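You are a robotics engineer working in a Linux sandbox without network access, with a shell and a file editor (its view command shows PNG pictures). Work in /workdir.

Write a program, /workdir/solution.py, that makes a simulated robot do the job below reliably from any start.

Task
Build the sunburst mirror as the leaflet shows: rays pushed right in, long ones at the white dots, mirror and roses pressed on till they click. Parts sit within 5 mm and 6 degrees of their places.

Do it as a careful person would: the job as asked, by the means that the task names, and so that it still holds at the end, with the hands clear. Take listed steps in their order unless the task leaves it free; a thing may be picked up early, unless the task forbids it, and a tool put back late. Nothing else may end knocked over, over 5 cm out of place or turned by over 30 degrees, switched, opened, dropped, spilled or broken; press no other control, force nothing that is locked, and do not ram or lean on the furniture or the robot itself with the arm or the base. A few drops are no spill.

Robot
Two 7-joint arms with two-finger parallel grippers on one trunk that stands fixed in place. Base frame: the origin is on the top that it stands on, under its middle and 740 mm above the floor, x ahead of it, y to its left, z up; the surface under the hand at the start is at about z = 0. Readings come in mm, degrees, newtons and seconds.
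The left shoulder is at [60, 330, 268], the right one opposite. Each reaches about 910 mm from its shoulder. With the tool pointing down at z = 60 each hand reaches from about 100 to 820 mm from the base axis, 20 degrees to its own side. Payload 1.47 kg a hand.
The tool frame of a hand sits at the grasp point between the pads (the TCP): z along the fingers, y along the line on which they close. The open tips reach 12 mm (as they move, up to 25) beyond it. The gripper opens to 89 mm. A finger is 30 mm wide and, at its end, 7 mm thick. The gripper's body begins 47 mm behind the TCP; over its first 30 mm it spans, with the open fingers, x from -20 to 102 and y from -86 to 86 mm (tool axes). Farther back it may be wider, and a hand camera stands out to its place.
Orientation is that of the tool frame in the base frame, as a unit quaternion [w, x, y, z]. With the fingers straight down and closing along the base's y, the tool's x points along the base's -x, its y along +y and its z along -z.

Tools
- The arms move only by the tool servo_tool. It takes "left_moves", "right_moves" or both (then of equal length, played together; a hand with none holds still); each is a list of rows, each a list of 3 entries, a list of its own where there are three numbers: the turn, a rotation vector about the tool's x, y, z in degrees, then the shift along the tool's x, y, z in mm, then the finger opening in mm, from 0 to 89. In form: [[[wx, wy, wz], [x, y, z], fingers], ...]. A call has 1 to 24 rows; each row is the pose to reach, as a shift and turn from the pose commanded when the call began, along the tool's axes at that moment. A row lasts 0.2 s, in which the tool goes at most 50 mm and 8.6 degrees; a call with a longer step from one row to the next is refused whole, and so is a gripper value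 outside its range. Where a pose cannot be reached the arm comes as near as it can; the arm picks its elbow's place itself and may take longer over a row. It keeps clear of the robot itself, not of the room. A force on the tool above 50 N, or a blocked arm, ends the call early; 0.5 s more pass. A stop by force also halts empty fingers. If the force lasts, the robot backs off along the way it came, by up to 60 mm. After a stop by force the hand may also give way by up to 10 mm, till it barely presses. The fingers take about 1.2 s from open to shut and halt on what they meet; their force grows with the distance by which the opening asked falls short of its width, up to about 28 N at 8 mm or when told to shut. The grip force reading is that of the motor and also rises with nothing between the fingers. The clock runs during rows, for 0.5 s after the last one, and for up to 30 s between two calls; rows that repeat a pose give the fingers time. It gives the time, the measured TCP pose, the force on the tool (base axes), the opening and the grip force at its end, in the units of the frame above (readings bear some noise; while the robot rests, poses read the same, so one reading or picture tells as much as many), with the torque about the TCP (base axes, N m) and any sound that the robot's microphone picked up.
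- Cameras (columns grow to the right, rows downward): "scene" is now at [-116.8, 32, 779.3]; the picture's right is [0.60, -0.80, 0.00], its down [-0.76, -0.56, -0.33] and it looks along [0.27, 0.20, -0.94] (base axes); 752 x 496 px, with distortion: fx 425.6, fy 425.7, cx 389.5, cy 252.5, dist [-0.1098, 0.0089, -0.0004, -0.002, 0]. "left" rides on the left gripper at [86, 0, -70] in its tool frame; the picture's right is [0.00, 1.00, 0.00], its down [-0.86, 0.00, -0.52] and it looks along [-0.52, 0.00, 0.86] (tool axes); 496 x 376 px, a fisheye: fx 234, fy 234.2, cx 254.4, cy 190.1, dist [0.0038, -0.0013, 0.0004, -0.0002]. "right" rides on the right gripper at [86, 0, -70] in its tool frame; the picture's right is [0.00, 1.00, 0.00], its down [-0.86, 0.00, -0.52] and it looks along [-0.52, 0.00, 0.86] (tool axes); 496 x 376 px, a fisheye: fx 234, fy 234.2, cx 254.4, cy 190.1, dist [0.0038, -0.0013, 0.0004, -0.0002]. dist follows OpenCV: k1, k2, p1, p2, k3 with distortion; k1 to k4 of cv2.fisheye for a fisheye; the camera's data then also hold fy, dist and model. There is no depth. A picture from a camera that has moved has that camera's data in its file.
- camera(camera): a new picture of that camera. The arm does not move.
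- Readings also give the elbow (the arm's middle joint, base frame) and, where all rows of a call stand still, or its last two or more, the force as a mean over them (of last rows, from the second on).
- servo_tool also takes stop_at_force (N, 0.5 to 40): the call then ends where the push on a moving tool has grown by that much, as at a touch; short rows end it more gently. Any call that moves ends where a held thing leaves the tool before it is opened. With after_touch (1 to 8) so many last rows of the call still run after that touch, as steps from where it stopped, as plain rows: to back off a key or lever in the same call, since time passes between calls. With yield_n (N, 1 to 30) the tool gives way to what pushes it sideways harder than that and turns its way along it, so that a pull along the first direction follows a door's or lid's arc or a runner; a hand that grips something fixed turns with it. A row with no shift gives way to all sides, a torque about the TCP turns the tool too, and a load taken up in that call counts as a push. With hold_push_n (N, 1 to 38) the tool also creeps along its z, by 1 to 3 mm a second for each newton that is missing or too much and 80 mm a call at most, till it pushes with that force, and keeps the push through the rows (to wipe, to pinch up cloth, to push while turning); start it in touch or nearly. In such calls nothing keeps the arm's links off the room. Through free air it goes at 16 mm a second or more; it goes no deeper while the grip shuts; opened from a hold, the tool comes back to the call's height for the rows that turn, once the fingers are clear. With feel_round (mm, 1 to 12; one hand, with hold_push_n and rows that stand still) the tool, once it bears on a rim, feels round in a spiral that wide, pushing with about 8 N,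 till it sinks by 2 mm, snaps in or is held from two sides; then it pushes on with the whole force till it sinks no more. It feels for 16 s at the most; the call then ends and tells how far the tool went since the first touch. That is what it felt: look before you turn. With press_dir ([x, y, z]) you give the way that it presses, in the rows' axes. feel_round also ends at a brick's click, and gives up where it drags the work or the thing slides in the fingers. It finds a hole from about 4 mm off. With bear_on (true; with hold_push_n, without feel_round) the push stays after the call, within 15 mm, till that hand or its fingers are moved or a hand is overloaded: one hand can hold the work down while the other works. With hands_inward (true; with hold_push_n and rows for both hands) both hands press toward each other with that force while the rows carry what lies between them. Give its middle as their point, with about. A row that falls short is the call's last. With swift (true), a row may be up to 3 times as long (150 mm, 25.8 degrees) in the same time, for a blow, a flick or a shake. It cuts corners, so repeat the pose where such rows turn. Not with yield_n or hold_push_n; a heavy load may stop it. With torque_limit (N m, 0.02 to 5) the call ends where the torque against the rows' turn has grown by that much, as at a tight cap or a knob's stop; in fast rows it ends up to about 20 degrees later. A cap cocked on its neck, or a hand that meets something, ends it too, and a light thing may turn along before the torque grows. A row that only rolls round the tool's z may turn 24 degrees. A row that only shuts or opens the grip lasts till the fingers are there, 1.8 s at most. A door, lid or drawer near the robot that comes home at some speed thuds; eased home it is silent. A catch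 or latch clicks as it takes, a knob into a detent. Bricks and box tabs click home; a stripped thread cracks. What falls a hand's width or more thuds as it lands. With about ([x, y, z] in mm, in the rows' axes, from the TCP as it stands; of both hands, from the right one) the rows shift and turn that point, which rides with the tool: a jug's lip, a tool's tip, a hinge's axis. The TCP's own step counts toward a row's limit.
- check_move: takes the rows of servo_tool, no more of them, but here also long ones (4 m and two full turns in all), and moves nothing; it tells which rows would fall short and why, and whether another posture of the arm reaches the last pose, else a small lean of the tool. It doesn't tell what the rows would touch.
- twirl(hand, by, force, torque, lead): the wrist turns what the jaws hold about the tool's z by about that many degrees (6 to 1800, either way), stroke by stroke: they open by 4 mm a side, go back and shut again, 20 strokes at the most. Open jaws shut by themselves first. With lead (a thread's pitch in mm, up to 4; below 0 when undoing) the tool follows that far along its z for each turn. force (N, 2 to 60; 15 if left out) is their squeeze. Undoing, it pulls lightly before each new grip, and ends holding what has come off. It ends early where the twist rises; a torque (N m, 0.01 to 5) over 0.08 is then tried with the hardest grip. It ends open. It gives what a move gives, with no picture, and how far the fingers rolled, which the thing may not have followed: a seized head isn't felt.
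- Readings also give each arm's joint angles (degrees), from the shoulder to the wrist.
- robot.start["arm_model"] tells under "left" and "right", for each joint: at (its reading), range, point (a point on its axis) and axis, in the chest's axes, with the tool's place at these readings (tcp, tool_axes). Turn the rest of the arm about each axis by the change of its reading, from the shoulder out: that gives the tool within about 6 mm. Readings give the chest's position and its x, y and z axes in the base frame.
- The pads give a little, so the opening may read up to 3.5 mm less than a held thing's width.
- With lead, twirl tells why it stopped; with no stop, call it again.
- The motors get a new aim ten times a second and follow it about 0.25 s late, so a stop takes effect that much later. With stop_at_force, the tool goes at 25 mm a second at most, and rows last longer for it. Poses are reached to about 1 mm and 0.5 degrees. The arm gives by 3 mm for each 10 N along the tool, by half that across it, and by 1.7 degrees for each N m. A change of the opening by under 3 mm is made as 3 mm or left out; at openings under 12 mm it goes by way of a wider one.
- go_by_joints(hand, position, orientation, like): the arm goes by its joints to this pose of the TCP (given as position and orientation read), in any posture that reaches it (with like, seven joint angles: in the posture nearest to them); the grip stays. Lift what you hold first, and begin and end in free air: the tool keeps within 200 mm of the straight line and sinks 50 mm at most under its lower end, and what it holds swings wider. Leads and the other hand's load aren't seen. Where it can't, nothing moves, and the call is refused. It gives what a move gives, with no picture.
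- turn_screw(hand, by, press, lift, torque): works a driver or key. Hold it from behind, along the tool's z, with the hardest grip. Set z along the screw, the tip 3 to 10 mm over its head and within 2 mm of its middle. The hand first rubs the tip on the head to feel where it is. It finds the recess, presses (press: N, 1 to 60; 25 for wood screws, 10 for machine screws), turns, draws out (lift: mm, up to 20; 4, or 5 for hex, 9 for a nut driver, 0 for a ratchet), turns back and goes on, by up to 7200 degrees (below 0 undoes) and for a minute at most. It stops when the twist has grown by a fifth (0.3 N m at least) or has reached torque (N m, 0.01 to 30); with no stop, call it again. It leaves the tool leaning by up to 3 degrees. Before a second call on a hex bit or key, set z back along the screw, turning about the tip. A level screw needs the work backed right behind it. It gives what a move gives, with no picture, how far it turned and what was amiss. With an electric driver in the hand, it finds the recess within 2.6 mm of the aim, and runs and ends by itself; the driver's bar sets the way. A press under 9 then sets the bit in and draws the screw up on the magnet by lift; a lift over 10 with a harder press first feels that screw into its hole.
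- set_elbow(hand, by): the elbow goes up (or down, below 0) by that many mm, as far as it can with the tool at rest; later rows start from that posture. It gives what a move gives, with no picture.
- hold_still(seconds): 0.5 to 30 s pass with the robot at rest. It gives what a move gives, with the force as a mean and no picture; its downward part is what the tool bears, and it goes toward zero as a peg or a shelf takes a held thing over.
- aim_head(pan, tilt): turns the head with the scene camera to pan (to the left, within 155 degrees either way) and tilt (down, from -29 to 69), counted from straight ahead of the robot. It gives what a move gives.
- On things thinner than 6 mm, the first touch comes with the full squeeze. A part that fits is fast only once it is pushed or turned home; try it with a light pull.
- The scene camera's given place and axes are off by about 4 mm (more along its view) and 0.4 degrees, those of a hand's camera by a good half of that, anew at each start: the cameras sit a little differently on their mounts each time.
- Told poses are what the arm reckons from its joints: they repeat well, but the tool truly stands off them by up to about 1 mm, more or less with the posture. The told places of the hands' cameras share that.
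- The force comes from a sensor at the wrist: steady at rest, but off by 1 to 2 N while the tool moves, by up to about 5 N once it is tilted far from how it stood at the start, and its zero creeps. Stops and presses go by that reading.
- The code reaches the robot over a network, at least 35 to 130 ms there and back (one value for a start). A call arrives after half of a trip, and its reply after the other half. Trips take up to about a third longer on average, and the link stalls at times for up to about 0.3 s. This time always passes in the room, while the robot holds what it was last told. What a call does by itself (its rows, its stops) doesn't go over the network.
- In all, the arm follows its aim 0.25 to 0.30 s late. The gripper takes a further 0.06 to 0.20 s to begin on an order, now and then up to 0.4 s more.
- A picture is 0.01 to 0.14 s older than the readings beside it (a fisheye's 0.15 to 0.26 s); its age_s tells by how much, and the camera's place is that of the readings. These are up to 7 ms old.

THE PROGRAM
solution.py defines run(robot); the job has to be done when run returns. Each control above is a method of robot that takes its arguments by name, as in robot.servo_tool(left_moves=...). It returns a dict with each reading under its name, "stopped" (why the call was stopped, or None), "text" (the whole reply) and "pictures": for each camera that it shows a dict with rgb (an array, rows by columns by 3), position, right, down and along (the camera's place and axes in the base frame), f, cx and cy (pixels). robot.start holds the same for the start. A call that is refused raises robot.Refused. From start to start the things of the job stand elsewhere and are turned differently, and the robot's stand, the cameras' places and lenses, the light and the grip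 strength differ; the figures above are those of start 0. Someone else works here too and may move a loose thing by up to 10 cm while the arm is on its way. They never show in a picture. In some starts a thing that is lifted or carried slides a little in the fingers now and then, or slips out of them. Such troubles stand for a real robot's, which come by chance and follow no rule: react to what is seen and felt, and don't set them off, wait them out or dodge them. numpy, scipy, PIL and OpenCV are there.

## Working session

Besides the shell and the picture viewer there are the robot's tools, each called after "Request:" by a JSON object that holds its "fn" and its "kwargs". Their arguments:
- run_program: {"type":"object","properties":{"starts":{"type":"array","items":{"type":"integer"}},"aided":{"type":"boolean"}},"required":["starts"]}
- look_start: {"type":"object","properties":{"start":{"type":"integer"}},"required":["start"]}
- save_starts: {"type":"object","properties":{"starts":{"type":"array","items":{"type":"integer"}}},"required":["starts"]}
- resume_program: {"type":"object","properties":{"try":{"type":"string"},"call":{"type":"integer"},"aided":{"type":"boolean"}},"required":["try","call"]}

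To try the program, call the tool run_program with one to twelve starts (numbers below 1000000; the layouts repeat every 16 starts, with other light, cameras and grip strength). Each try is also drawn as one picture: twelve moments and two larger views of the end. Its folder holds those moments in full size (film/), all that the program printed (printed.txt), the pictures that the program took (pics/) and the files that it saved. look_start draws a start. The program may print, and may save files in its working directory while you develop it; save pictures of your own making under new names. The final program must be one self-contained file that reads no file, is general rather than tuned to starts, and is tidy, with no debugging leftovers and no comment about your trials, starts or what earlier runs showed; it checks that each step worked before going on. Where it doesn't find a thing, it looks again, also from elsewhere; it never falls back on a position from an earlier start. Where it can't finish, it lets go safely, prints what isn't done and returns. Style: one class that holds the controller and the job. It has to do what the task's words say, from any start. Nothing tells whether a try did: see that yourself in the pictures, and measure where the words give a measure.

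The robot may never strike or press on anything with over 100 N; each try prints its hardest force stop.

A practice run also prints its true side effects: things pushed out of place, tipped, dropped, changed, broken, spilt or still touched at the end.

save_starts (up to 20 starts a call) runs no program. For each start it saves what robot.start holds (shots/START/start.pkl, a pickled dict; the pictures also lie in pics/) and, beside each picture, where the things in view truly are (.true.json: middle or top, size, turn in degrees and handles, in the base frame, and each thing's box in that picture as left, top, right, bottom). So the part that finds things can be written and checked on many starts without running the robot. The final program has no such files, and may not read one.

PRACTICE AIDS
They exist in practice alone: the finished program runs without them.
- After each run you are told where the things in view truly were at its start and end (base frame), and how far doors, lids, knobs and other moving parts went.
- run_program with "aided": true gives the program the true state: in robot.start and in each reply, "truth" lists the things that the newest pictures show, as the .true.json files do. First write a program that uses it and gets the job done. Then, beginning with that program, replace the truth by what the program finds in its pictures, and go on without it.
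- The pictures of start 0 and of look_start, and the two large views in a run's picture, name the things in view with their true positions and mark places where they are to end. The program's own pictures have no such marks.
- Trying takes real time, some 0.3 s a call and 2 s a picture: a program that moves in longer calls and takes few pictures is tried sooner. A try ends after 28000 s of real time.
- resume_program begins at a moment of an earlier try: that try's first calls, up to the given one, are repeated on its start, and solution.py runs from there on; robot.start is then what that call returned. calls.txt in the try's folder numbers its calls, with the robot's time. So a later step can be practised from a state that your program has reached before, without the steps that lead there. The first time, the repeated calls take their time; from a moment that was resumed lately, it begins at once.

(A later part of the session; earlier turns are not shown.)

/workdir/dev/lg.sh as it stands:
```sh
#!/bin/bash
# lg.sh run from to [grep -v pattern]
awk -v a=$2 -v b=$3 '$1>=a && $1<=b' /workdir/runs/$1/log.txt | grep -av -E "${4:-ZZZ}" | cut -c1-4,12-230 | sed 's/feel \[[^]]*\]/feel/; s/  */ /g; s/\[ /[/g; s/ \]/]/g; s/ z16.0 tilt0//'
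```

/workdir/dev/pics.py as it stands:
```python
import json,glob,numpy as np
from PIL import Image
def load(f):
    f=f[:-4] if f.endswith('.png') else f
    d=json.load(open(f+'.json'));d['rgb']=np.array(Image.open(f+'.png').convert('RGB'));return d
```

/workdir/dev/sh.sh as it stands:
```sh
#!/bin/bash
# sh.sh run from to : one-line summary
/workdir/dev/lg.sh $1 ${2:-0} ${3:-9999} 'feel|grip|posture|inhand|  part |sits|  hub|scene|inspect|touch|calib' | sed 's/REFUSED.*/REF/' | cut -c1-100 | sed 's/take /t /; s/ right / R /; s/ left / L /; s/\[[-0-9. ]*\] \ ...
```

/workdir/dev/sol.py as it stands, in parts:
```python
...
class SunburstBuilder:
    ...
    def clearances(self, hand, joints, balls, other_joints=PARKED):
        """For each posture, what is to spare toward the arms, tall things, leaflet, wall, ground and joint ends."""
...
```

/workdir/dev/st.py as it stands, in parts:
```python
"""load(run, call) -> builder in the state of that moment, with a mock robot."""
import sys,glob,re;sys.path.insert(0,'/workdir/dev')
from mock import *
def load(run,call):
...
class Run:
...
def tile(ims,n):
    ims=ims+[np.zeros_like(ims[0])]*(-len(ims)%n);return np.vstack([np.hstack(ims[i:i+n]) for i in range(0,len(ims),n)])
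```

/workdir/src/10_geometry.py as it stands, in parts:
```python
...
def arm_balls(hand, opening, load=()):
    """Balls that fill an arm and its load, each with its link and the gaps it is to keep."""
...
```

```bash
cd /workdir; dev/lg.sh 023_start20 257 580 'feel|grip|posture|inhand|  part|sits' | cut -c1-170 | head -90
```

```text
 257 hub [-79.9 698.] 34.33 moved 0.8 n5 mf0.13 err [0.1 -0.] -59.7
 257 inspect l0:2.7(1.2,11) l60:0.9(-0.0,11) l120:0.0(0.7,11) l300:2.0(0.3,11)
 257 FIT long 180
 257 take long left [333.1 -54.4 18.] [0, 0, 0, 0] 55
 271 hub [-80.1 698.] 34.31 moved 0.2 n5 mf0.07 err [-0.1 -0.] -59.7
 276 touch 0.38
 285 hub [-76.9 700.4] 34.31 moved 4.0 n5 mf0.12 err [0.1 0.4] -59.7
 285 inspect l0:2.7(-0.2,11) l60:0.9(0.1,11) l120:2.9/2(2.1,11) l180:3.2(3.6,11) l300:2.0(-0.2,11)
 285 PUSH long 180 3.2
 287 hub [-76.9 700.1] 34.29 moved 0.3 n6 mf0.43 err [0.1 0.1] -59.7
 287 inspect l0:2.7(-0.2,11) l60:0.9(0.1,11) l120:2.9/2(2.1,11) l180:3.1(3.6,11) l300:2.0(-0.2,11)
 291 hub [-77.1 700.3] 34.31 moved 0.3 n5 mf0.13 err [-0.1 0.3] -59.7
 308 hub [-76.6 700.7] 34.22 moved 0.7 n6 mf0.37 err [0.4 0.7] -59.8
 308 inspect l0:2.7(-0.2,11) l60:0.9(0.1,11) l120:3.0/2(2.1,11) l180:0.8(1.4,11) l300:2.0(-0.2,11)
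 308 PUSH long 120 3.0
 310 hub [-77. 700.2] 34.25 moved 0.6 n5 mf0.14 err [0. 0.2] -59.8
 310 inspect l0:2.7(-0.2,11) l60:0.4/3(0.1,11) l120:1.8/2(2.1,11) l180:1.4(1.4,11) l300:2.0(-0.2,11)
 313 hub [-77.1 700.6] 34.21 moved 0.5 n6 mf0.14 err [-0.1 0.6] -59.8
 326 hub [-76.9 700.6] 33.93 moved 0.6 n5 mf0.13 err [0.1 0.6] 59.9
 326 inspect l0:2.7(-0.2,11) l60:0.6/3(-0.0,11) l120:0.6(1.2,11) l180:1.8(1.4,11) l300:2.0(-0.2,11)
 326 SETHUB [-60. 708.] 33.0
 326 take hub left [-76.9 700.6 0.] [0, 0, 0, 0] 4
 329 hub [-77. 700.8] 33.94 moved 0.3 n6 mf0.31 err [-0. 0.8] 59.9
 341 hub [-60.5 708.7] 31.62 moved 2.4 n5 mf0.11 err [-0.5 0.7] 59.6
 343 hub [-60. 708.5] 31.65 moved 0.6 n5 mf0.07 err [0. 0.5] 59.6
 343 inspect l0:0.1/2(0.6,11) l60:4.8/3(4.6,11) l120:4.0/3(4.8,11) l180:1.7(1.2,11) l300:2.3/2(0.3,11) m0:EMPTY
 343 PUSH long 60 4.8
 345 hub [-60.2 708.7] 31.77 moved 0.4 n6 mf0.08 err [-0.2 0.7] 59.8
 345 inspect l0:1.4/2(0.6,11) l60:3.9/2(4.6,11) l120:4.7/3(4.8,11) l180:1.7(1.2,11) l300:2.3/2(0.3,11)
 348 hub [-60.2 708.9] 31.63 moved 0.3 n6 mf0.18 err [-0.2 0.9] 59.6
 361 hub [-60.5 708.6] 31.76 moved 0.6 n6 mf0.08 err [0.5 0.6] 59.8
 361 inspect l0:1.6/2(1.4,11) l60:0.4(0.5,11) l120:4.6/2(3.9,11) l180:1.7(0.4,11) l300:2.3/2(1.2,11)
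 361 PUSH long 120 4.6
 363 hub [-60.5 708.6] 31.74 moved 0.1 n5 mf0.14 err [0.5 0.6] 59.7
 363 inspect l0:1.6/2(1.4,11) l60:0.9(0.5,11) l120:3.8/2(3.9,11) l180:1.5(0.4,11) l300:2.3/2(1.2,11)
 366 hub [-60.6 709.1] 31.84 moved 0.6 n6 mf0.24 err [0.4 1.1] 59.8
 378 hub [-60.1 708.9] 31.38 moved 1.1 n5 mf0.13 err [-0.1 -0.1] -59.6
 378 inspect l0:1.6/2(0.1,11) l60:0.7(-0.4,11) l120:0.0(0.3,11) l180:1.9(1.7,11) l300:2.3/2(0.7,11)
 378 FIT long 240
 378 take long left [135.8 -85.2 18.] [0, 0, 0, 0] 86
 390 REFUSED go_by_joints it found no way there; nothing moved [-28.146580195664896, -22.120917079915042, 44.19783301865971, 156.683179731905, -24.97725655273018, 66.8080
 391 REFUSED go_by_joints it found no way there; nothing moved [-24.223290097832447, -5.710458539957521, 65.49891650932986, 146.3415898659525, -24.688628276365087, 56.454
 399 hub [-59.9 708.7] 31.55 moved 0.4 n5 mf0.09 err [0.1 -0.3] -59.5
 405 touch 0.92
 416 hub [-60.3 727.8] 31.91 moved 19.5 n5 mf0.14 err [0.7 0.8] 59.9
 418 hub [-61. 727.7] 31.94 moved 0.8 n5 mf0.10 err [-0. 0.7] 59.9
 420 hub [-60.6 727.4] 31.89 moved 0.6 n6 mf0.16 err [0.4 0.4] 59.9
 420 inspect l0:0.1/-2(0.2,11) l60:0.6(0.6,11) l120:0.0/3(0.3,11) l180:5.4/3(4.7,11) l240:18.3(18.6,11) l300:8.6/-4(8.6,11)
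 420 PUSH long 240 18.3
 422 hub [-60.9 728.] 31.87 moved 0.6 n5 mf0.18 err [0.1 1.] 59.9
 422 inspect l0:0.1/-2(0.2,11) l60:0.6(0.6,11) l120:0.0/3(0.3,11) l180:5.9/3(4.7,11) l240:14.9(18.6,11) l300:9.2/-4(8.6,11)
 425 hub [-61.3 727.] 31.89 moved 1.1 n6 mf0.29 err [-0.3 -0.] 59.9
 440 hub [-60.7 727.8] 31.93 moved 1.1 n6 mf0.21 err [0.3 0.8] 59.9
 440 inspect l0:0.1/-2(0.2,11) l60:0.6(0.6,11) l120:0.0/3(0.3,11) l180:5.6/3(4.7,11) l240:2.0(1.6,11) l300:8.7/-4(8.1,11)
 440 PUSH long 300 8.7
 442 hub [-61.1 727.5] 31.89 moved 0.5 n6 mf0.61 err [-0.1 0.5] 59.9
 442 inspect l0:-0.6/-2(0.2,11) l60:0.6(0.6,11) l120:0.0/3(0.3,11) l180:5.6/3(4.7,11) l240:3.2(1.6,11) l300:8.0/-5(8.1,11)
 445 hub [-61. 727.8] 31.86 moved 0.4 n6 mf0.22 err [0. 0.8] 59.9
 458 hub [-61.4 728.4] 32.03 moved 0.9 n6 mf0.49 err [-0.4 0.4] -60.0
 458 inspect l0:0.1/-2(0.2,11) l60:0.6(-0.4,11) l120:0.0/3(-0.2,11) l180:5.6/3(5.3,11) l240:3.5(2.6,11) l300:0.7(0.3,11)
 458 PUSH long 180 5.6
 460 hub [-60.9 728.1] 32.06 moved 0.6 n6 mf0.43 err [0.1 0.1] -59.9
 460 inspect l0:0.1/-2(0.2,11) l60:0.6(-0.4,11) l120:0.8/2(-0.2,11) l180:4.9/3(5.3,11) l240:3.1(2.6,11) l300:0.7(0.3,11)
 465 hub [-61.5 728.5] 32.06 moved 0.8 n6 mf0.31 err [-0.5 0.5] -59.9
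 481 hub [-61. 728.6] 31.6 moved 1.1 n6 mf0.56 err [1. 0.6] 59.6
 481 inspect l0:0.1/-2(1.0,11) l60:0.6(0.5,11) l120:1.2/2(-0.1,11) l180:0.2(0.4,11) l240:3.6(2.6,11) l300:0.7(1.2,11)
 481 PUSH long 240 3.6
 483 hub [-61.3 728.8] 31.76 moved 0.6 n6 mf0.23 err [0.7 0.8] 59.8
 483 inspect l0:0.1/-2(1.0,11) l60:0.6(0.5,11) l120:1.2/2(-0.1,11) l180:1.0(0.4,11) l240:2.8(2.6,11) l300:1.7(1.2,11)
 486 hub [-61.7 728.3] 31.58 moved 0.8 n6 mf0.18 err [0.3 0.3] 59.6
 502 hub [-61.3 728.6] 31.58 moved 0.5 n5 mf0.13 err [0.7 0.6] 59.6
 502 inspect l0:0.1/-2(1.0,11) l60:0.6(0.5,11) l120:1.2/2(-0.1,11) l180:1.0(0.4,11) l240:0.3(0.6,11) l300:1.9(1.2,11)
 504 hub [-61.8 728.6] 31.57 moved 0.5 n5 mf0.13 err [0.2 0.6] 59.6
 506 hub [-61.7 728.4] 31.52 moved 0.3 n6 mf0.24 err [0.3 0.4] 59.5
 508 hub [-61.3 728.7] 31.52 moved 0.5 n6 mf0.34 err [0.7 0.7] 59.5
 508 inspect l0:0.2/-2(1.0,11) l60:0.8(0.5,11) l120:0.1/2(-0.1,11) l180:0.8(0.4,11) l240:0.3(0.6,11) l300:3.4(1.2,11)
 508 PUSH long 300 3.4
 510 hub [-61.5 728.6] 31.57 moved 0.3 n6 mf0.50 err [0.5 0.6] 59.6
 510 inspect l0:-0.0/-2(1.0,11) l60:0.8(0.5,11) l120:0.1/2(-0.1,11) l180:0.8(0.4,11) l240:1.4(0.6,11) l300:1.1(1.2,11)
 512 hub [-61.7 728.5] 31.44 moved 0.3 n6 mf0.13 err [0.3 0.5] 59.4
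 514 hub [-60. 728.] 31.52 moved 1.9 n5 mf0.11 err [2. 0.] 59.5
 516 hub [-61.4 728.7] 31.48 moved 1.7 n6 mf0.18 err [0.6 0.7] 59.5
 516 inspect l0:0.0/-2(1.0,11) l60:0.6(0.5,11) l120:0.9/2(-0.1,11) l180:1.1(0.4,11) l240:0.4(0.6,11) l300:3.3(1.2,11)
 516 PUSH long 300 3.3
 518 hub [-61.7 728.6] 31.59 moved 0.4 n6 mf0.23 err [0.3 0.6] 59.6
 518 inspect l0:0.2/-2(1.0,11) l60:0.6(0.5,11) l120:0.9/2(-0.1,11) l180:1.1(0.4,11) l240:1.6(0.6,11) l300:1.2(1.2,11)
 520 hub [-61.7 729.2] 31.7 moved 0.7 n5 mf0.13 err [0.3 1.2] 59.7
 522 hub [-61.3 728.4] 31.6 moved 1.0 n5 mf0.11 err [0.7 0.4] 59.6
 524 hub [-61.3 728.5] 31.45 moved 0.3 n6 mf0.32 err [0.7 0.5] 59.5
 524 inspect l0:0.8/-2(1.0,11) l60:1.4(0.5,11) l120:0.1/2(-0.1,11) l180:0.9(0.4,11) l240:0.3(0.6,11) l300:3.7(1.2,11)
```

```bash
cd /workdir; dev/sh.sh 023_start26 | cut -c1-1500; echo; dev/sh.sh 023_start16 | cut -c1-3500
```

```text
 0 explore; 73 site [388 -526 0.] 43.0 306 25 []; 73 t s R 22; 82 lay s R [244 -788 6.2] 6; 90 t mirror R [90,0,0,0] 20; 98 lay mirror R [68 -740 0.] 4; 104 SETHUB [388 -526.] 43.0; 104 t hub R 62; 116 lay hub R [388 -526 0.] 33; 117 REF; 119 REF; 121 REF; 134 SETHUB [388 -526.] 43.0; 134 t hub R 6; 142 lay hub R [388 -526 0.] 3; 151 FIT l 0; 151 t l R 22; 180 FIT l 60; 180 t l R 37; 209 FIT l 120; 209 t l R 41; 236 TROUBLE the hub doesn't hold what it should; 236 explore; 269 t l R [0,-15,0,0] 18; 272 TROUBLE a part (long) is not where it was; 272 explore; 306 t l R 19; 309 TROUBLE a part (long) is not where it was; 309 explore; 343 t l R [0,0,10,0] 25; 346 TROUBLE a part (long) is not where it was; 346 explore; 380 t l R [0,-15,10,0] 27; 383 TROUBLE a part (long) is not where it was; 383 explore; 417 t l R [0,-15,-10,0] 27; 420 TROUBLE a part (long) is not where it was; 420 explore; 454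 t l R [0,0,0,-25] 29; 457 TROUBLE a part (long) is not where it was; 457 explore; 491 t l R [0,0,20,0] 30; 494 TROUBLE a part (long) is not where it was; 494 explore; 526 t l R [0,0,-10,0] 30; 529 TROUBLE a part (long) is not where it was; 

 0 explore; 67 site [352 676 0.] 0.0 119 57 []; 67 SETHUB [352 676.] 0.0; 67 t hub L [120,0,0,0] 34; 77 lay hub L [352 676 0.] 7; 89 FIT l 0; 89 t l L 53; 99 lay l L [84 764 7.2] 33; 108 t l L 16; 133 FIT l 60; 133 t l L [0,15,0,0] 60; 159 FIT l 120; 159 t l L 65; 188 PUSH l 60 2.5; 190 FIT l 180; 190 t l L [0,15,0,0] 69; 215 FIT l 240; 215 t l L [180,0,0,0] 82; 224 lay l L [52 699.9 7.2] 31; 230 t l L 24; 256 FIT l 300; 256 t l L [0,15,0,0] 76; 289 FIT s 30; 289 t s L 35; 318 FIT s 90; 318 t s L 28; 351 FIT s 150; 351 t s L 39; 383 FIT s 210; 383 t s L 55; 414 FIT s 270; 414 t s L [180,0,0,0] 58; 444 FIT s 330; 444 t s L [180,0,0,0] 57; 457 REF; 484 FIT mirror 0; 484 t mirror L [210,0,0,0] 22; 512 !! ['heard: snap']; 524 FIT rose 60; 524 t rose L [60,0,0,0] 17; 549 !! ['heard: snap']; 555 PUSH l 0 2.0; 557 FIT rose 180; 557 t rose L [120,0,0,0] 44; 579 !! ['heard: snap']; 586 FIT rose 300; 586 t rose L [210,42,0,0] 62; 591 !! ["left hand out of reach,approached as far as the arm can: row 3 (row 3: th; 591 TROUBLE the L arm did not get there; 593 explore; 627 PUSH l 300 2.8; 629 TROUBLE the hub doesn't hold what it should; 629 explore; 660 PUSH s 270 2.9; 678 PRESS rose 180; 698 PUSH l 240 3.1; 717 PUSH l 300 3.0; 735 PUSH s 210 3.1; 753 FIT rose 300; 753 t rose L [120,42,0,0] 74; 759 !! ["left hand out of reach,approached as far as the arm can: row 2 (row 2: th; 759 TROUBLE the L arm did not get there; 761 explore; 793 FIT rose 180; 793 t rose L [180,42,0,0] 75; 803 lay rose L [20 652 0.] 13; 809 t rose L [120,0,0,0] 33; 827 lay rose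 L [100 780 0.] 5; 833 FIT rose 180; 833 TROUBLE the place for a part (rose) is out of reach; 833 explore; 865 FIT rose 180; 865 t rose L [30,0,0,0] 23; 882 lay rose L [100 796 0.] 2; 888 FIT rose 180; 888 t rose L 14; 905 lay rose L [116 796 0.] 2; 911 FIT rose 180; 911 t rose L 18; 928 lay rose L [84 780 0.] 1; 934 FIT rose 180; 934 t rose L 18; 
```

```bash
cd /workdir; dev/lg.sh 023_start26 104 310 'feel|grip|posture|inhand|sits' | cut -c1-170 | head -60; echo; dev/lg.sh 023_start16 575 830 'feel|grip|posture|inhand|sits|  hub' | cut -c1-330 | head -60
```

```text
 104 SETHUB [388. -526.] 43.0
 104 take hub right [5.9 -171.9 0.] [0, 0, 0, 0] 62
 111 hub [5.5 -171.8] 20.13 moved 0.4 n6 mf0.13 err [0.5 0.2] -59.9
 116 lay hub right [388. -526. 0.] 33
 117 REFUSED go_by_joints it found no way there; nothing moved [-116.83998550079642, -39.45112019591798, -26.887233050096103, 162.3745687836726, 159.20990828351583, -57.7
 119 REFUSED go_by_joints it found no way there; nothing moved [-116.83998550079642, -39.45112019591798, -26.887233050096103, 162.3745687836726, 159.20990828351583, -57.7
 121 REFUSED go_by_joints it found no way there; nothing moved [-116.83998550079642, -39.45112019591798, -26.887233050096103, 162.3745687836726, 159.20990828351583, -57.7
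 134 hub [387.7 -526.9] 69.75 moved 31.8 n6 mf0.16 err [0.7 0.1] -0.3
 134 inspect m0:EMPTY
 134 SETHUB [388. -526.] 43.0
 134 take hub right [387.7 -526.9 0.] [0, 0, 0, 0] 6
 137 hub [387.7 -526.2] 69.69 moved 0.8 n6 mf0.06 err [0.7 0.8] -0.3
 142 lay hub right [388. -526. 0.] 3
 151 hub [388.1 -527.4] 42.38 moved 2.1 n6 mf0.09 err [0.1 -0.4] 0.4
 151 inspect m0:EMPTY
 151 FIT long 0
 151 take long right [234.3 122.6 18.] [0, 0, 0, 0] 22
 155 part long [233.7 119.8 18.] moved 3.0 mf1.2 err [-0.3 -1.2] 0.4 z18.0 tilt0
 164 hub [387.5 -529.1] 41.93 moved 2.3 n5 mf0.25 err [-0.5 -2.1] -0.1
 170 touch 0.57
 180 hub [387.8 -528.8] 41.58 moved 0.8 n6 mf0.11 err [0.8 0.2] -0.4
 180 inspect l0:-0.2(0.2,11)
 180 FIT long 60
 180 take long right [193.7 115.3 18.] [0, 0, 0, 0] 37
 184 part long [195.1 116.6 18.] moved 2.1 mf2.3 err [1.1 0.6] -0.5 z18.0 tilt0
 193 hub [386.9 -529.5] 41.44 moved 1.3 n5 mf0.09 err [-0.1 -0.5] -0.6
 199 touch 0.15
 209 hub [387.7 -529.3] 42.0 moved 1.4 n6 mf0.26 err [0.7 -0.3] -0.0
 209 inspect l0:1.0(0.2,11) l60:0.9(0.0,11)
 209 FIT long 120
 209 take long right [274.4 125.6 18.] [0, 0, 0, 0] 41
 213 part long [275.8 125.4 18.] moved 1.6 mf1.6 err [0.8 -0.6] -0.4 z18.0 tilt0
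 222 hub [388. -529.1] 42.05 moved 0.4 n5 mf0.11 err [1. -0.1] 0.1
 228 touch 0.25
 236 hub [388. -529.4] 41.88 moved 0.6 n6 mf0.20 err [1. -0.4] -0.1
 236 inspect l0:1.0(0.2,11) l120:EMPTY(0.4,11)
 236 TROUBLE the hub doesn't hold what it should
 236 explore
 265 hub [387.7 -529.8] 41.82 moved 1.7 n6 mf0.27 err [0.7 -0.8] -0.2
 267 hub [388.3 -529.7] 41.9 moved 0.7 n6 mf0.25 err [1.3 -0.7] -0.1
 269 hub [389. -531.] 42.02 moved 1.6 n6 mf0.35 err [2. -2.] 0.0
 269 inspect l0:-0.0(0.2,11) l60:1.0(0.0,11) l120:EMPTY(0.4,11) l180:EMPTY l240:EMPTY l300:EMPTY
 269 scene [272. -198. 0.] [356. 702.] [376. -126.3 0.] 3 [(array([490.2, -782.4, 0.]), 37.0)] ['long', 'short'] llllssssssmrrr
 269 take long right [270.6 -490.9 15.] [0, -15, 0, 0] 18
 272 TROUBLE a part (long) is not where it was
 272 explore
 302 hub [388.1 -529.7] 41.86 moved 2.1 n6 mf0.33 err [1.1 -0.7] -0.1
 304 hub [388.2 -529.7] 41.84 moved 0.1 n6 mf0.27 err [1.2 -0.7] -0.2
 306 hub [388.1 -529.2] 41.88 moved 0.5 n5 mf0.08 err [1.1 -0.2] -0.1
 306 inspect l0:0.1(0.2,11) l60:1.3(0.0,11) l120:EMPTY(0.4,11) l180:EMPTY l240:EMPTY l300:EMPTY
 306 scene [272. -198. 0.] [356. 702.] [376. -126.3 0.] 3 [(array([490.2, -782.4, 0.]), 37.0)] ['long', 'short'] llllssssssmrrr
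 306 take long right [270.6 -488.9 15.] [0, 0, 0, 0] 19
 309 TROUBLE a part (long) is not where it was
 309 explore

 579 !! servo_tool None ['heard: snap']
 586 inspect l0:0.7/-2(0.6,11) l60:0.7/-2(-0.1,11) l120:1.3/-2(0.9,11) l180:0.8(0.6,11) l240:2.3(1.2,11) l300:2.3/-2(1.7,11) s30:0.9(1.2,11) s90:0.4(0.1,10) s150:2.1(1.4,11) s210:2.6(1.2,10) s270:2.9(2.1,10) s330:2.1(1.4,
 586 FIT rose 300
 586 take rose left [176. 308. 0.] [210, 42, 0, 0] 62
 589 part rose [175.3 308.2 0.] moved 0.7 mf0.0 err [1.3 1.2] -54.0 z15.0 tilt0
 591 !! servo_tool None ["left hand out of reach, approached as far as the arm can: row 3 (row 3: the arm would meet the robot's body; short by 8.0 mm and 0.0 degrees)"]
 591 TROUBLE the left arm did not get there
 593 explore
 627 inspect l0:1.0/-2(0.6,11) l60:1.0/-2(-0.1,11) l120:-0.1/-2(0.9,11) l180:0.9(0.6,11) l240:1.8/-2(1.2,11) l300:2.8/-2(1.7,11) s30:1.4(1.2,11) s90:0.3(0.1,10) s150:1.5(1.4,11) s210:3.0(1.2,10) s270:3.1(2.1,10) s330:2.3(
 627 scene [272. 198. 0.] [360. 706.] [396. 204. 0.] 0 [(array([477.1, -377.8, 0.]), 37.0)] ['long', 'short'] rr
 627 PUSH long 300 2.8
 629 inspect l0:1.0/-2(0.6,11) l60:1.0/-2(-0.1,11) l120:-0.1/-2(0.9,11) l180:0.9(0.6,11) l240:2.5(1.2,11) l300:1.6(1.7,11) s30:0.6(1.2,11) s90:0.3(0.1,10) s150:1.5(1.4,11) s210:2.6(1.2,10) s270:3.1(2.1,10) s330:2.2(1.4,10
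 629 TROUBLE the hub doesn't hold what it should
 629 explore
 660 inspect l0:0.6/-2(0.6,11) l60:0.7/-2(-0.1,11) l120:-0.2/-2(0.9,11) l180:0.5(0.6,11) l240:1.3(1.2,11) l300:2.6/-2(1.7,11) s30:0.9(1.2,11) s90:-0.3(0.1,10) s150:1.3(1.4,11) s210:2.2(1.2,10) s270:2.9(2.1,10) s330:2.1(1.
 660 scene [272. 198. 0.] [360. 706.] [396. 204. 0.] 0 [(array([477.1, -377.8, 0.]), 37.0)] ['long', 'short'] r
 660 PUSH short 270 2.9
 662 inspect l0:0.6/-2(0.6,11) l60:0.7/-2(-0.1,11) l120:-0.2/-2(0.9,11) l180:0.5(0.6,11) l240:1.3(1.2,11) l300:2.6/-2(1.7,11) s30:0.9(1.2,11) s90:-0.3(0.1,10) s150:1.3(1.4,11) s210:2.4(1.2,10) s270:3.2(2.1,10) s330:2.1(1.
 678 inspect l0:0.6/-2(0.6,11) l60:0.7/-2(-0.1,11) l120:-0.2/-2(0.1,11) l180:0.5(0.6,11) l240:1.3(2.1,11) l300:2.6/-2(1.7,11) s30:0.9(1.2,11) s90:-0.3(0.1,10) s150:1.3(0.9,11) s210:2.9(1.7,10) s270:0.7(0.1,10) s330:2.4(2.
 678 PRESS rose 180
 698 inspect l0:0.6/-2(0.6,11) l60:0.7/-2(0.3,11) l120:0.6(0.1,11) l180:0.5(0.6,11) l240:3.1(2.1,11) l300:2.6/-2(1.7,11) s30:0.9(1.2,11) s90:0.1(0.1,10) s150:1.3(0.5,11) s210:2.9(1.7,10) s270:0.6(0.1,10) s330:2.4(2.3,10) 
 698 PUSH long 240 3.1
 700 inspect l0:0.6/-2(0.6,11) l60:0.7/-2(0.3,11) l120:0.6(0.1,11) l180:1.4(0.6,11) l240:2.5/-2(2.1,11) l300:2.9/-2(1.7,11) s30:0.9(1.2,11) s90:0.1(0.1,10) s150:2.0(0.5,11) s210:3.2(1.7,10) s270:0.5(0.1,10) s330:2.4(2.3,1
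 717 inspect l0:0.6/-2(0.6,11) l60:0.7/-2(0.3,11) l120:0.6(-0.5,11) l180:1.3(0.6,11) l240:-0.1(-0.2,11) l300:3.0/-2(1.7,11) s30:0.9(1.2,11) s90:0.1(0.1,10) s150:2.1(0.5,11) s210:3.3(1.7,10) s270:0.7(0.1,10) s330:2.4(2.3,1
 717 PUSH long 300 3.0
 719 inspect l0:0.6/-2(0.6,11) l60:0.7/-2(0.3,11) l120:0.6(-0.5,11) l180:1.3(0.6,11) l240:-0.1(-0.2,11) l300:2.7/-2(1.7,11) s30:0.9(1.2,11) s90:0.1(0.1,10) s150:2.1(0.5,11) s210:3.1/2(1.7,10) s270:1.0(0.1,10) s330:2.7(2.3
 735 inspect l0:0.6/-2(0.6,11) l60:0.7/-2(0.3,11) l120:0.6(0.1,11) l180:1.3(0.6,11) l240:-0.1(-0.2,11) l300:1.0(1.1,11) s30:0.8(1.2,11) s90:0.1(0.1,10) s150:2.1(0.5,11) s210:3.1/2(1.7,10) s270:0.9(0.1,10) s330:2.6(2.3,10)
 735 PUSH short 210 3.1
 737 inspect l0:0.6/-2(0.6,11) l60:0.7/-2(0.3,11) l120:0.6(0.1,11) l180:1.3(0.6,11) l240:-0.1(-0.2,11) l300:1.0(1.1,11) s30:0.8(1.2,11) s90:0.1(0.1,10) s150:2.2(0.5,11) s210:3.3/2(1.7,10) s270:0.7(0.1,10) s330:2.6(2.3,10)
 753 inspect l0:0.6/-2(0.5,11) l60:0.7/-2(0.3,11) l120:0.6(-0.5,11) l180:1.3(0.6,11) l240:-0.1(0.7,11) l300:1.0(1.1,11) s30:0.8(1.5,11) s90:0.1(0.1,10) s150:2.3(0.0,11) s210:1.0(-0.2,10) s270:1.1(1.1,10) s330:2.6(2.8,10) 
 753 FIT rose 300
 753 take rose left [172. 308. 0.] [120, 42, 0, 0] 74
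 757 part rose [174.9 307. 0.] moved 3.1 mf0.0 err [0.9 -0.] -54.0 z15.0 tilt0
 759 !! servo_tool None ["left hand out of reach, approached as far as the arm can: row 2 (row 2: the arm would meet the robot's body; short by 4.0 mm and 0.0 degrees)"]
 759 TROUBLE the left arm did not get there
 761 explore
 793 inspect l0:0.2/-2(0.5,11) l60:0.6(0.3,11) l120:-0.4(-0.5,11) l180:1.1(0.6,11) l240:0.1(0.7,11) l300:1.4(1.1,11) s30:1.3(1.5,11) s90:-0.3(0.1,10) s150:1.5(0.0,11) s210:0.4(-0.2,10) s270:0.1(1.1,10) s330:2.5(2.8,10) m0
 793 scene [272. 198. 0.] [360. 706.] [396. 204. 0.] 0 [(array([477.1, -377.8, 0.]), 37.0)] ['long', 'short'] rr
 793 FIT rose 180
 793 take rose left [172. 310. 0.] [180, 42, 0, 0] 75
 798 part rose [176.5 308.6 0.] moved 4.7 mf0.0 err [2.5 1.6] -54.0 z15.0 tilt0
 803 lay rose left [20. 652. 0.] 13
 809 take rose left [20. 652. 0.] [120, 0, 0, 0] 33
 812 part rose [20.3 651.6 0.] moved 0.5 mf0.0 err [1.3 1.6] -52.1 z15.0 tilt0
 827 lay rose left [100. 780. 0.] 5
```

```bash
cd /workdir; cat > /tmp/v2.py <<'E'
import sys;sys.path.insert(0,'/workdir/dev')
from st import *
ims=[]
for a in sys.argv[1:]:
    run,n=a.split(':');R=Run(run);n=max(k for k in R.F if k<=int(n))
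    im=cv2.imread(R.F[n]);im=cv2.resize(im,(660,500),interpolation=cv2.INTER_CUBIC);cv2.putText(im,f"{run} {n}",(5,20),0,0.6,(0,0,255),2);ims.append(im)
cv2.imwrite('/tmp/v2.png',tile(ims,3 if len(ims)>4 else 2))
E
dev/py /tmp/v2.py 023_start26:236 023_start26:272 023_start16:629 023_start16:793; grep -a inspect runs/023_start16/log.txt | tail -22 | sed 's/l0.* m0/m0/' | cut -c1-150
```

```text
 444  824.4   inspect l0:0.7/-3(1.6,11) l60:1.6/-2(1.7,11) l120:0.8(2.1,11) l180:0.4(0.6,11) l240:0.2(0.3,11) l300:0.8(0.1,11) s30:1.2(0.6,11) s90:0.8
 478  881.8   inspect l0:0.7/-3(0.6,11) l60:1.6/-2(1.7,11) l120:0.8(2.1,11) l180:0.4(0.6,11) l240:0.2(0.3,11) l300:0.8(0.1,11) s30:0.7(0.6,11) s90:0.8
 484  891.5   inspect l0:0.9/-2(0.6,11) l60:1.5/-3(1.7,11) l120:0.7/-3(2.1,11) l180:0.3/-2(0.6,11) l240:-0.2(0.3,11) l300:1.1(0.1,11) s30:0.9(0.6,11) 
 518  944.1   inspect m0:0.0(0.0,28)
 524  953.2   inspect m0:0.0(0.0,28)
 555 1001.5   inspect m0:0.0(0.0,28) r60:0.0
 557 1003.9   inspect m0:0.0(0.0,28) r60:0.0
 586 1050.3   inspect m0:0.0(0.0,28) r60:0.0 r180:0.0(1.0,37)
 627 1110.1   inspect m0:0.0(0.0,28) r60:0.0 r180:EMPTY(1.0,37) r300:EMPTY
 629 1115.2   inspect m0:0.0(0.0,28) r60:0.0 r180:0.0(1.0,37)
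 660 1159.9   inspect m0:0.0(0.0,28) r60:0.0 r180:0.0(1.0,37) r300:EMPTY
 662 1169.7   inspect m0:0.0(0.0,28) r60:0.0 r180:0.0(1.0,37)
 678 1197.9   inspect m0:0.0(0.0,28) r60:0.0 r180:0.0(1.1,37)
 698 1233.1   inspect m0:0.0(0.0,28) r60:0.0 r180:0.0(1.0,37)
 700 1239.8   inspect m0:0.0(0.0,28) r60:0.0 r180:0.0(1.0,37)
 717 1270.3   inspect m0:0.0(0.0,28) r60:0.0 r180:0.0(1.0,37)
 719 1272.5   inspect m0:0.0(0.0,28) r60:0.0 r180:0.0(1.0,37)
 735 1301.0   inspect m0:0.0(0.0,28) r60:0.0 r180:0.0(1.0,37)
 737 1306.8   inspect m0:0.0(0.0,28) r60:0.0 r180:0.0(1.0,37)
 753 1334.9   inspect m0:0.0(0.0,28) r60:0.0 r180:0.0(1.1,37)
 793 1396.4   inspect m0:0.0(0.0,28) r60:0.0 r180:EMPTY(1.1,37) r300:EMPTY
 865 1515.8   inspect m0:0.0(0.0,28) r60:0.0 r180:EMPTY(1.0,37) r300:EMPTY
```

View /tmp/v2.png

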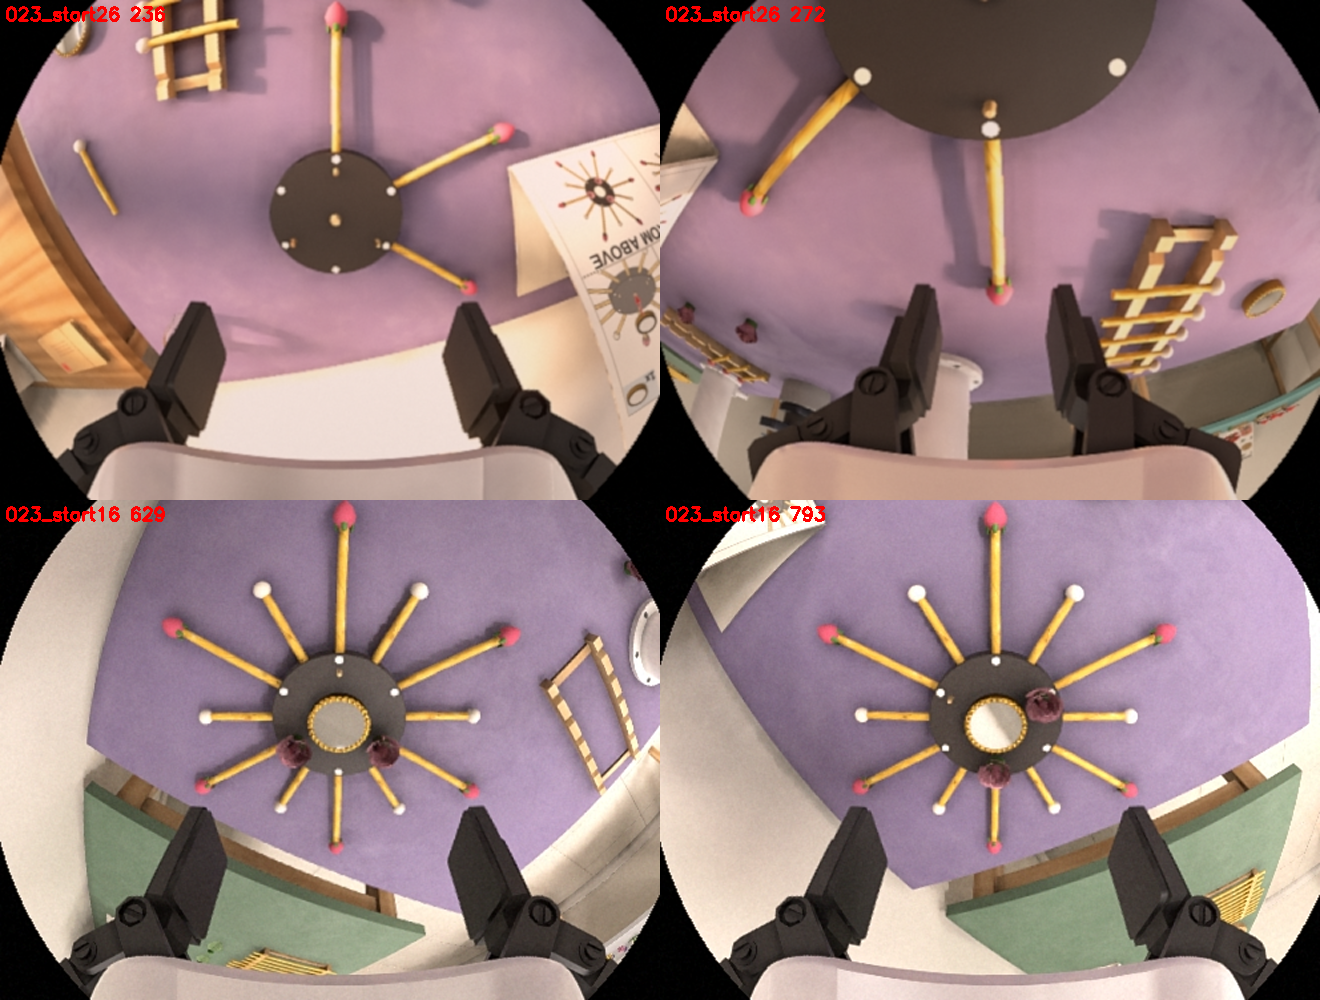

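```bash
cd /workdir; ls shots | wc -l; ls shots | sort -n | tr '\n' ' '; ls shots/0 shots/0/pics; head -c 700 shots/0/pics/*right.true.json; cat dev/pics.py; du -sh runs; df -h /workdir | tail -1
```

```text
16
0 1 2 3 4 5 6 7 8 9 10 11 12 13 14 15 shots/0:
pics
start.pkl

shots/0/pics:
000_left.json
000_left.png
000_left.true.json
000_right.json
000_right.png
000_right.true.json
000_scene.json
000_scene.png
000_scene.true.json
{"time_s": 0.0, "things": [{"name": "sunburst hub", "centre": [214.0, 144.0, 16.0], "size": [132.0, 132.0, 33.0], "yaw": 109.0, "tilt": 0, "foot_top_z": [0.0, 33.0], "box": [286, -75, 407, 23]}, {"name": "long rosebud ray", "centre": [-37.0, 500.0, 18.0], "size": [161.0, 20.0, 20.0], "yaw": 83.0, "tilt": 0, "foot_top_z": [8.0, 28.0]}, {"name": "long rosebud ray", "centre": [3.0, 495.0, 18.0], "size": [161.0, 20.0, 20.0], "yaw": 83.0, "tilt": 0, "foot_top_z": [8.0, 28.0]}, {"name": "long rosebud ray", "centre": [42.0, 490.0, 18.0], "size": [161.0, 20.0, 20.0], "yaw": 83.0, "tilt": 0, "foot_top_z": [8.0, 28.0]}, {"name": "long rosebud ray", "centre": [82.0, 485.0, 18.0], "size": [161.0, 20.0, import json,glob,numpy as np
from PIL import Image
def load(f):
    f=f[:-4] if f.endswith('.png') else f
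    d=json.load(open(f+'.json'));d['rgb']=np.array(Image.open(f+'.png').convert('RGB'));return d
3.4G	runs
/dev/vda        252G  5.0G   77G   7% /
```

```bash
cd /workdir; for r in 17 19 29; do echo == $r; dev/sh.sh 023_start$r | tr ';' '\n' | grep -a -B2 -A3 -E 'TROUBLE' | tr '\n' ';' | cut -c1-1800; echo; done; echo; dev/sh.sh 023_start18 | tr ';' '\n' | grep -a -B3 -A3 -E 'TROUBLE' | tr '\n' ';'
```

```text
== 17
 263 !! go_by_joints stopped (right hand): the held thing L the tool; the commanded pose is now t; 263 TROUBLE a part (long) slipped out of the fingers; 263 explore; 291 FIT l 300; 291 t l R [0,-15,0,0] 42; 298 TROUBLE the fingers missed a part (long); 300 explore; 334 FIT l 300; 334 t l R [180,0,0,0] 43; 337 t l R [0,15,0,0] 50; 341 !! servo_tool stopped in row 8 (right hand): the force on the tool changed by as much as was as; 341 TROUBLE the fingers met something on their way down; 343 explore; 377 t s R 7; 380 TROUBLE a part (short) is not where it was; 380 explore; 408 FIT l 300; 408 t l R [180,15,0,0] 74;--; 852 t rose R [90,42,0,0] 69; 857 !! servo_tool stopped in row 1 (right hand): the arm was blocked (forearm on something outside); 857 TROUBLE the fingers met something on their way down; 859 explore; 893 FIT rose 180; 893 t rose L [330,28,0,0] 75;

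== 19
 445 t s R [0,15,0,0] 47; 475 !! go_by_joints stopped (right hand): the force on the tool passed its limit at 50 N (the readi; 475 TROUBLE the R arm did not get there; 475 explore; 511 PUSH l 120 3.0; 535 SQUARE 8.4 8.0;--; 893 t rose R [150,0,0,0] 30; 918 !! ['heard: snap']; 933 TROUBLE the hub doesn't hold what it should; 933 explore; 965 PRESS rose 240; ;

== 29
 126 !! servo_tool stopped in row 2 (right hand): the held thing L the tool; the commanded pose i; 126 TROUBLE a part (hub) slipped out of the fingers; 128 explore; 166 FIT l 240; 166 t l R 19;--; 392 FIT l 180; 392 t l R 25; 395 TROUBLE a part (long) is not where it was; 395 explore; 431 FIT l 180; 431 t l R 28; 437 t l R 22; 444 TROUBLE a part (long) slipped out of the fingers; 444 explore; 455 !! ['heard: thud']; 480 FIT l 180;


 0 explore; 40 TROUBLE the hub has moved; 40 explore; 111 site [360 334 0.] 34.0 429 25 []; 111 t l R 16;
```

```bash
cd /workdir; dev/lg.sh 023_start17 250 412 'feel|grip|posture|sits|  hub|inspect' | cut -c1-230;dev/lg.sh 023_start17 850 900 'feel|grip|sits|  hub|inspect' | cut -c1-230; echo; dev/lg.sh 023_start19 445 480 'grip|sits' | cut -c1-230; echo; dev/lg.sh 023_start29 392 490 'feel|grip|posture|sits|  hub|inspect' | cut -c1-200
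```

```text
 253 FIT long 300
 253 take long right [297.1 -581.8 18.] [0, 0, 0, 0] 21
 256 part long [298.2 -581.7 18.] moved 1.5 mf0.7 err [1.2 -0.7] 0.0 z18.0 tilt0
 261 inhand long [0.7 0.4 0.4] tilt 1 w 8.0 28.0
 263 !! go_by_joints stopped (right hand): the held thing left the tool; the commanded pose is now the measured one []
 263 inhand long [36.6 0.3 86.2] tilt 45 w 0.0 21.0
 263 TROUBLE a part (long) slipped out of the fingers
 263 explore
 291 scene [32. -290. 0.] [360. 706.] [-104. -338. 0.] -180 [(array([-192. , 282.1, 0.]), 37.0)] ['long', 'short'] lssssssmrrr
 291 FIT long 300
 291 take long right [176.1 -611. 15.] [0, -15, 0, 0] 42
 294 part long [177.1 -610.6 18.] moved 3.4 mf-2.9 err [3.1 -2.6] -0.2 z7.0 tilt45
 298 TROUBLE the fingers missed a part (long)
 300 explore
 334 scene [32. -290. 0.] [360. 706.] [-104. -338. 0.] -180 [(array([-192. , 282.1, 0.]), 37.0)] ['long', 'short'] lssssssmrrr
 334 FIT long 300
 334 take long right [176.4 -611.6 15.] [180, 0, 0, 0] 43
 337 part long [172.6 -613.6 7.5] moved 11.3 mf-3.3 err [-1.4 -1.6] -0.5 z7.0 tilt63
 337 take long right [172.6 -613.6 7.5] [0, 15, 0, 0] 50
 339 part long [173.4 -614.1 7.2] moved 1.0 mf-0.1 err [-0.6 -2.1] -0.4 z7.0 tilt63
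 341 !! servo_tool stopped in row 8 (right hand): the force on the tool changed by as much as was asked; the commanded pose now l []
 341 TROUBLE the fingers met something on their way down
 343 explore
 377 scene [32. -290. 0.] [360. 706.] [-104. -338. 0.] -180 [(array([-192. , 282.1, 0.]), 37.0)] ['long', 'short'] lssssssmrrr
 377 take short right [-141. -707.7 15.] [0, 0, 0, 0] 7
 380 TROUBLE a part (short) is not where it was
 380 explore
 408 scene [32. -290. 0.] [360. 706.] [-104. -338. 0.] -180 [(array([-192. , 282.1, 0.]), 37.0)] ['long', 'short'] lssssssmrrr
 408 FIT long 300
 408 take long right [176.4 -614.3 15.] [180, 15, 0, 0] 74
 852 FIT rose 180
 852 take rose right [-20. -418. 0.] [90, 42, 0, 0] 69
 855 part rose [-17.2 -420. 0.] moved 3.4 mf0.0 err [-0.2 -2.] 33.0 z15.0 tilt0
 857 !! servo_tool stopped in row 1 (right hand): the arm was blocked (forearm on something outside); the commanded pose is now t []
 857 TROUBLE the fingers met something on their way down
 859 explore
 893 scene [32. -290. 0.] [360. 706.] [-104. -338. 0.] -180 [(array([-192. , 282.1, 0.]), 37.0)] ['long', 'short'] rr
 893 FIT rose 180
 893 take rose left [-134. -56. 0.] [330, 28, 0, 0] 75

 445 hub [382.7 276.] -1.36 moved 2.4 n6 mf0.14 err [0.7 -2.] -0.4
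 445 inspect l0:0.6/2(0.5,11) l60:0.2/2(0.5,11) l120:-0.0/2(2.3,11) l180:0.7/2(1.5,11) l240:1.6/2(0.5,11) l300:2.2(0.9,11) s30:0.3(0.6,10) s90:1.0(0.0,11) s150:0.4(-0.1,10)
 445 FIT short 210
 445 take short right [107.6 -535.2 18.] [0, 15, 0, 0] 47
 451 part short [106.2 -535.5 18.] moved 1.5 mf-0.6 err [-0.8 -0.5] -0.6 z18.0 tilt0
 456 inhand short [0.8 -0. -0.4] tilt 1 w 8.0 27.3
 461 hub [380.6 276.7] -1.06 moved 2.6 n6 mf0.10 err [-1.4 -1.3] -0.1
 463 feel [-0.3 0.4 -0.1] [-0.52, -0.47, -0.14]
 464 feel [-0.4 0.2 0.] [-0.42, -0.5, -0.08]
 465 feel [-0.3 0.3 -0.2] [-0.47, -0.47, -0.09]
 466 feel [-0.2 0.6 0.2] [-0.17, -0.28, -0.95]
 466 touch 0.35
 469 feel [0.5 0.5 -0.2] [-0.3, -0.5, -0.88]
 470 feel-end [-0.66, -0.4, -0.56]
 475 !! go_by_joints stopped (right hand): the force on the tool passed its limit at 50 N (the readings are from after the stop); t []
 475 !! posture [-44.9 -5.5 15. 72.2 -6.9 64.2 9.7] [-26.1, -6.0, 20.5, 64.1, -8.8, 52.3, 13.2]
 475 TROUBLE the right arm did not get there
 475 explore

 392 FIT long 180
 392 take long right [324.1 -196. 7.2] [0, 0, 0, 0] 25
 395 TROUBLE a part (long) is not where it was
 395 explore
 431 scene [82. 240. 0.] [358. 704.] [-54. 276.1 0.] -178 [(array([-139.9, 826.5, 0.]), 37.0)] ['long', 'short'] llssssssmrrr
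 431 FIT long 180
 431 take long right [385. -208.2 15.] [0, 0, 0, 0] 28
 437 part long [383.7 -207. 7.2] moved 11.0 mf2.1 err [-0.3 -1.] -0.4 z7.0 tilt45
 437 take long right [383.7 -207. 7.2] [0, 0, 0, 0] 22
 439 part long [383.9 -207. 7.2] moved 0.2 mf2.3 err [-0.1 -1.] -0.4 z7.0 tilt45
 444 inhand long [0.2 0.6 -0.1] tilt 44 w 8.1 0.5
 444 TROUBLE a part (long) slipped out of the fingers
 444 explore
 455 !! servo_tool None ['heard: thud']
 480 scene [82. 240. 0.] [358. 704.] [-54. 276.1 0.] -178 [(array([-139.9, 826.5, 0.]), 37.0)] ['long', 'short'] llssssssmrrr
 480 FIT long 180
 480 take long right [432.2 -340.3 15.] [0, 0, 0, 0] 23
 486 part long [432. -339.8 7.2] moved 10.8 mf1.9 err [-0. 0.2] -0.4 z5.0 tilt97
 486 take long right [432. -339.8 7.2] [0, 0, 0, 0] 20
 488 part long [431.1 -341. 7.2] moved 1.5 mf2.1 err [-0.9 -1.] -0.5 z5.0 tilt97
```

```bash
cd /workdir; cat > /tmp/a1.py <<'E'
import sys;sys.path.insert(0,'/workdir/dev')
from st import *
np.set_printoptions(precision=1,suppress=True,linewidth=200)
for run,ns,h in (('023_start19',range(470,480),'right'),('023_start17',range(853,860),'right')):
    b=load(run,ns[0]);print(b.scene.leaflet.foot,b.scene.leaflet.yaw,b.scene.tall,b.scene.table.centre,b.scene.table.half,b.scene.table.yaw)
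    for n in ns:
        o=b.R.get(n)
        if not o or h+'_position' not in o: continue
        q=np.array(o[h+'_joint angles']);print(n,o[h+'_position'],q,o[h+'_ft_force'],o[h+'_moment'],o[h+'_grip_width'],b.clearances(h,q,arm_balls(h,o[h+'_grip_width']),np.array(o['left_joint angles']))[0])
E
dev/py /tmp/a1.py; grep -a -E '^ *(474|475|476)\b' runs/023_start19/calls.txt | cut -c1-400
```

```text
[394 -167.9 0 ] -1.0 [(([481.8, -775.4, 0 ]), 37.0)] [272 -198 0] [360 702] 0.0
470 [291.1, 227.1, 29.0] [73 34.8 -4.1 107.6 -17.3 27 55.8] [-0.7, 0.0, 0.2] [0.01, -0.12, -0.03] 8.0 [40.4 97.8 160.3 250.1 92.5 130.8]
471 [291.1, 227.1, 28.9] [73 34.8 -4.1 107.6 -17.3 27 55.8] [-0.8, 0.1, -0.2] [-0.01, -0.12, -0.03] 18.0 [40.4 97.8 160.3 250.1 92.5 130.8]
472 [288.6, 225.1, 109.3] [72.1 25.4 -2.3 107.3 -15.4 36.7 52.9] [-0.8, 0.3, -0.1] [-0.05, -0.12, -0.05] 18.0 [35.2 120.4 187.3 252.2 334 131.4]
473 [531.7, 165.2, 562.7] [34 9.6 15.5 78.2 -13.6 37.7 35.1] [-0.4, 0.1, 0.3] [-0.04, -0.03, -0.09] 18.0 [200.2 147.7 279 57.4 543 146.4]
474 [436.9, -95.8, 972.0] [0.2 -5.9 30 49.4 -13.8 38.5 19.3] [-0.2, 0.4, -0.4] [0.02, -0.06, -0.11] 18.0 [208.7 161.1 352.1 165.9 543 37.6]
475 [588.7, -386.3, 795.6] [-26.1 -6 20.5 64.1 -8.8 52.3 13.2] [-0.8, 0.1, 0.2] [0.02, -0.01, -0.02] 18.0 [206.5 171.3 318.4 14.4 543 96.4]
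476 [410.2, -735.2, 573.2] [-54.2 -5.6 6.6 79.8 -4.7 71.1 6.7] [-0.4, 0.2, 0.1] [0.01, -0.05, 0.01] 18.0 [198.8 179.6 289.9 168.8 543 149.6]
477 [58.4, -774.8, 395.3] [-87.6 -5.2 -2.6 95.2 0.1 89.9 -0.3] [-0.4, 0.1, 0.4] [-0.01, -0.06, -0.02] 18.0 [186.2 183.7 274.9 425.1 543 155.6]
478 [59.6, -774.7, 394.9] [-87.4 -5.1 -2.5 95.2 -0.1 90 0 ] [-0.6, 0.3, -0.1] [-0.05, -0.09, 0.0] 18.0 [186.2 183.7 274.9 425.1 543 155.6]
479 [59.6, -774.7, 394.9] [-87.4 -5.1 -2.5 95.2 -0.1 90 0 ] [-0.7, 0.4, -0.2] [-0.05, -0.12, -0.01] 18.0 [186.2 183.7 274.9 425.1 543 155.6]
[-104 -338 0] -180.0 [(([-192 , 282.1, 0 ]), 37.0)] [32 -290 0] [360 706] 0.0
853 [-25.1, -763.4, 230.0] [-74.2 -5.9 -26.1 122.5 -2.9 62.8 -120 ] [0.0, 0.6, -0.5] [-0.1, 0.05, 0.0] 48.4 [153.4 182.9 222.9 208.9 543 94 ]
854 [-19.8, -458.8, 87.9] [-30.4 -43.9 -78.1 154.6 -38.7 92.1 -157.3] [-1.0, 1.7, -0.9] [-0.1, -0.07, -0.11] 48.4 [48.5 81.6 68.1 76.4 199.1 19.4]
856 [-17.6, -432.4, 57.2] [-32.3 -43.5 -82.6 160.2 -43.9 87.1 -156.7] [-1.3, 1.8, -0.5] [-0.15, -0.11, -0.14] 48.4 [25.4 48.5 56.3 77.5 105.6 20.6]
857 [-21.2, -431.4, 58.4] [-29.9 -68.3 -86.5 158 -54.3 105.4 -143.4] [-1.2, 1.8, -0.7] [-0.13, -0.09, -0.12] 48.4 [25.8 47.8 -29.2 37.9 111.4 30 ]
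858 [-21.5, -431.3, 58.4] [-29.9 -68.2 -86.5 158 -54.3 105.4 -143.3] [-1.2, 1.8, -0.8] [-0.12, -0.08, -0.12] 58.4 [25.7 48.9 -28.8 37.9 111.3 30 ]
859 [-20.9, -439.5, 109.7] [-30.7 -67.9 -75.7 155 -44.5 110.8 -143.7] [-1.4, 1.8, -0.9] [-0.11, -0.11, -0.14] 58.4 [31.3 74.4 -6.2 38.6 264.1 36 ]
474 926.8 s go_by_joints
475 928.3 s go_by_joints
476 930.0 s go_by_joints
```

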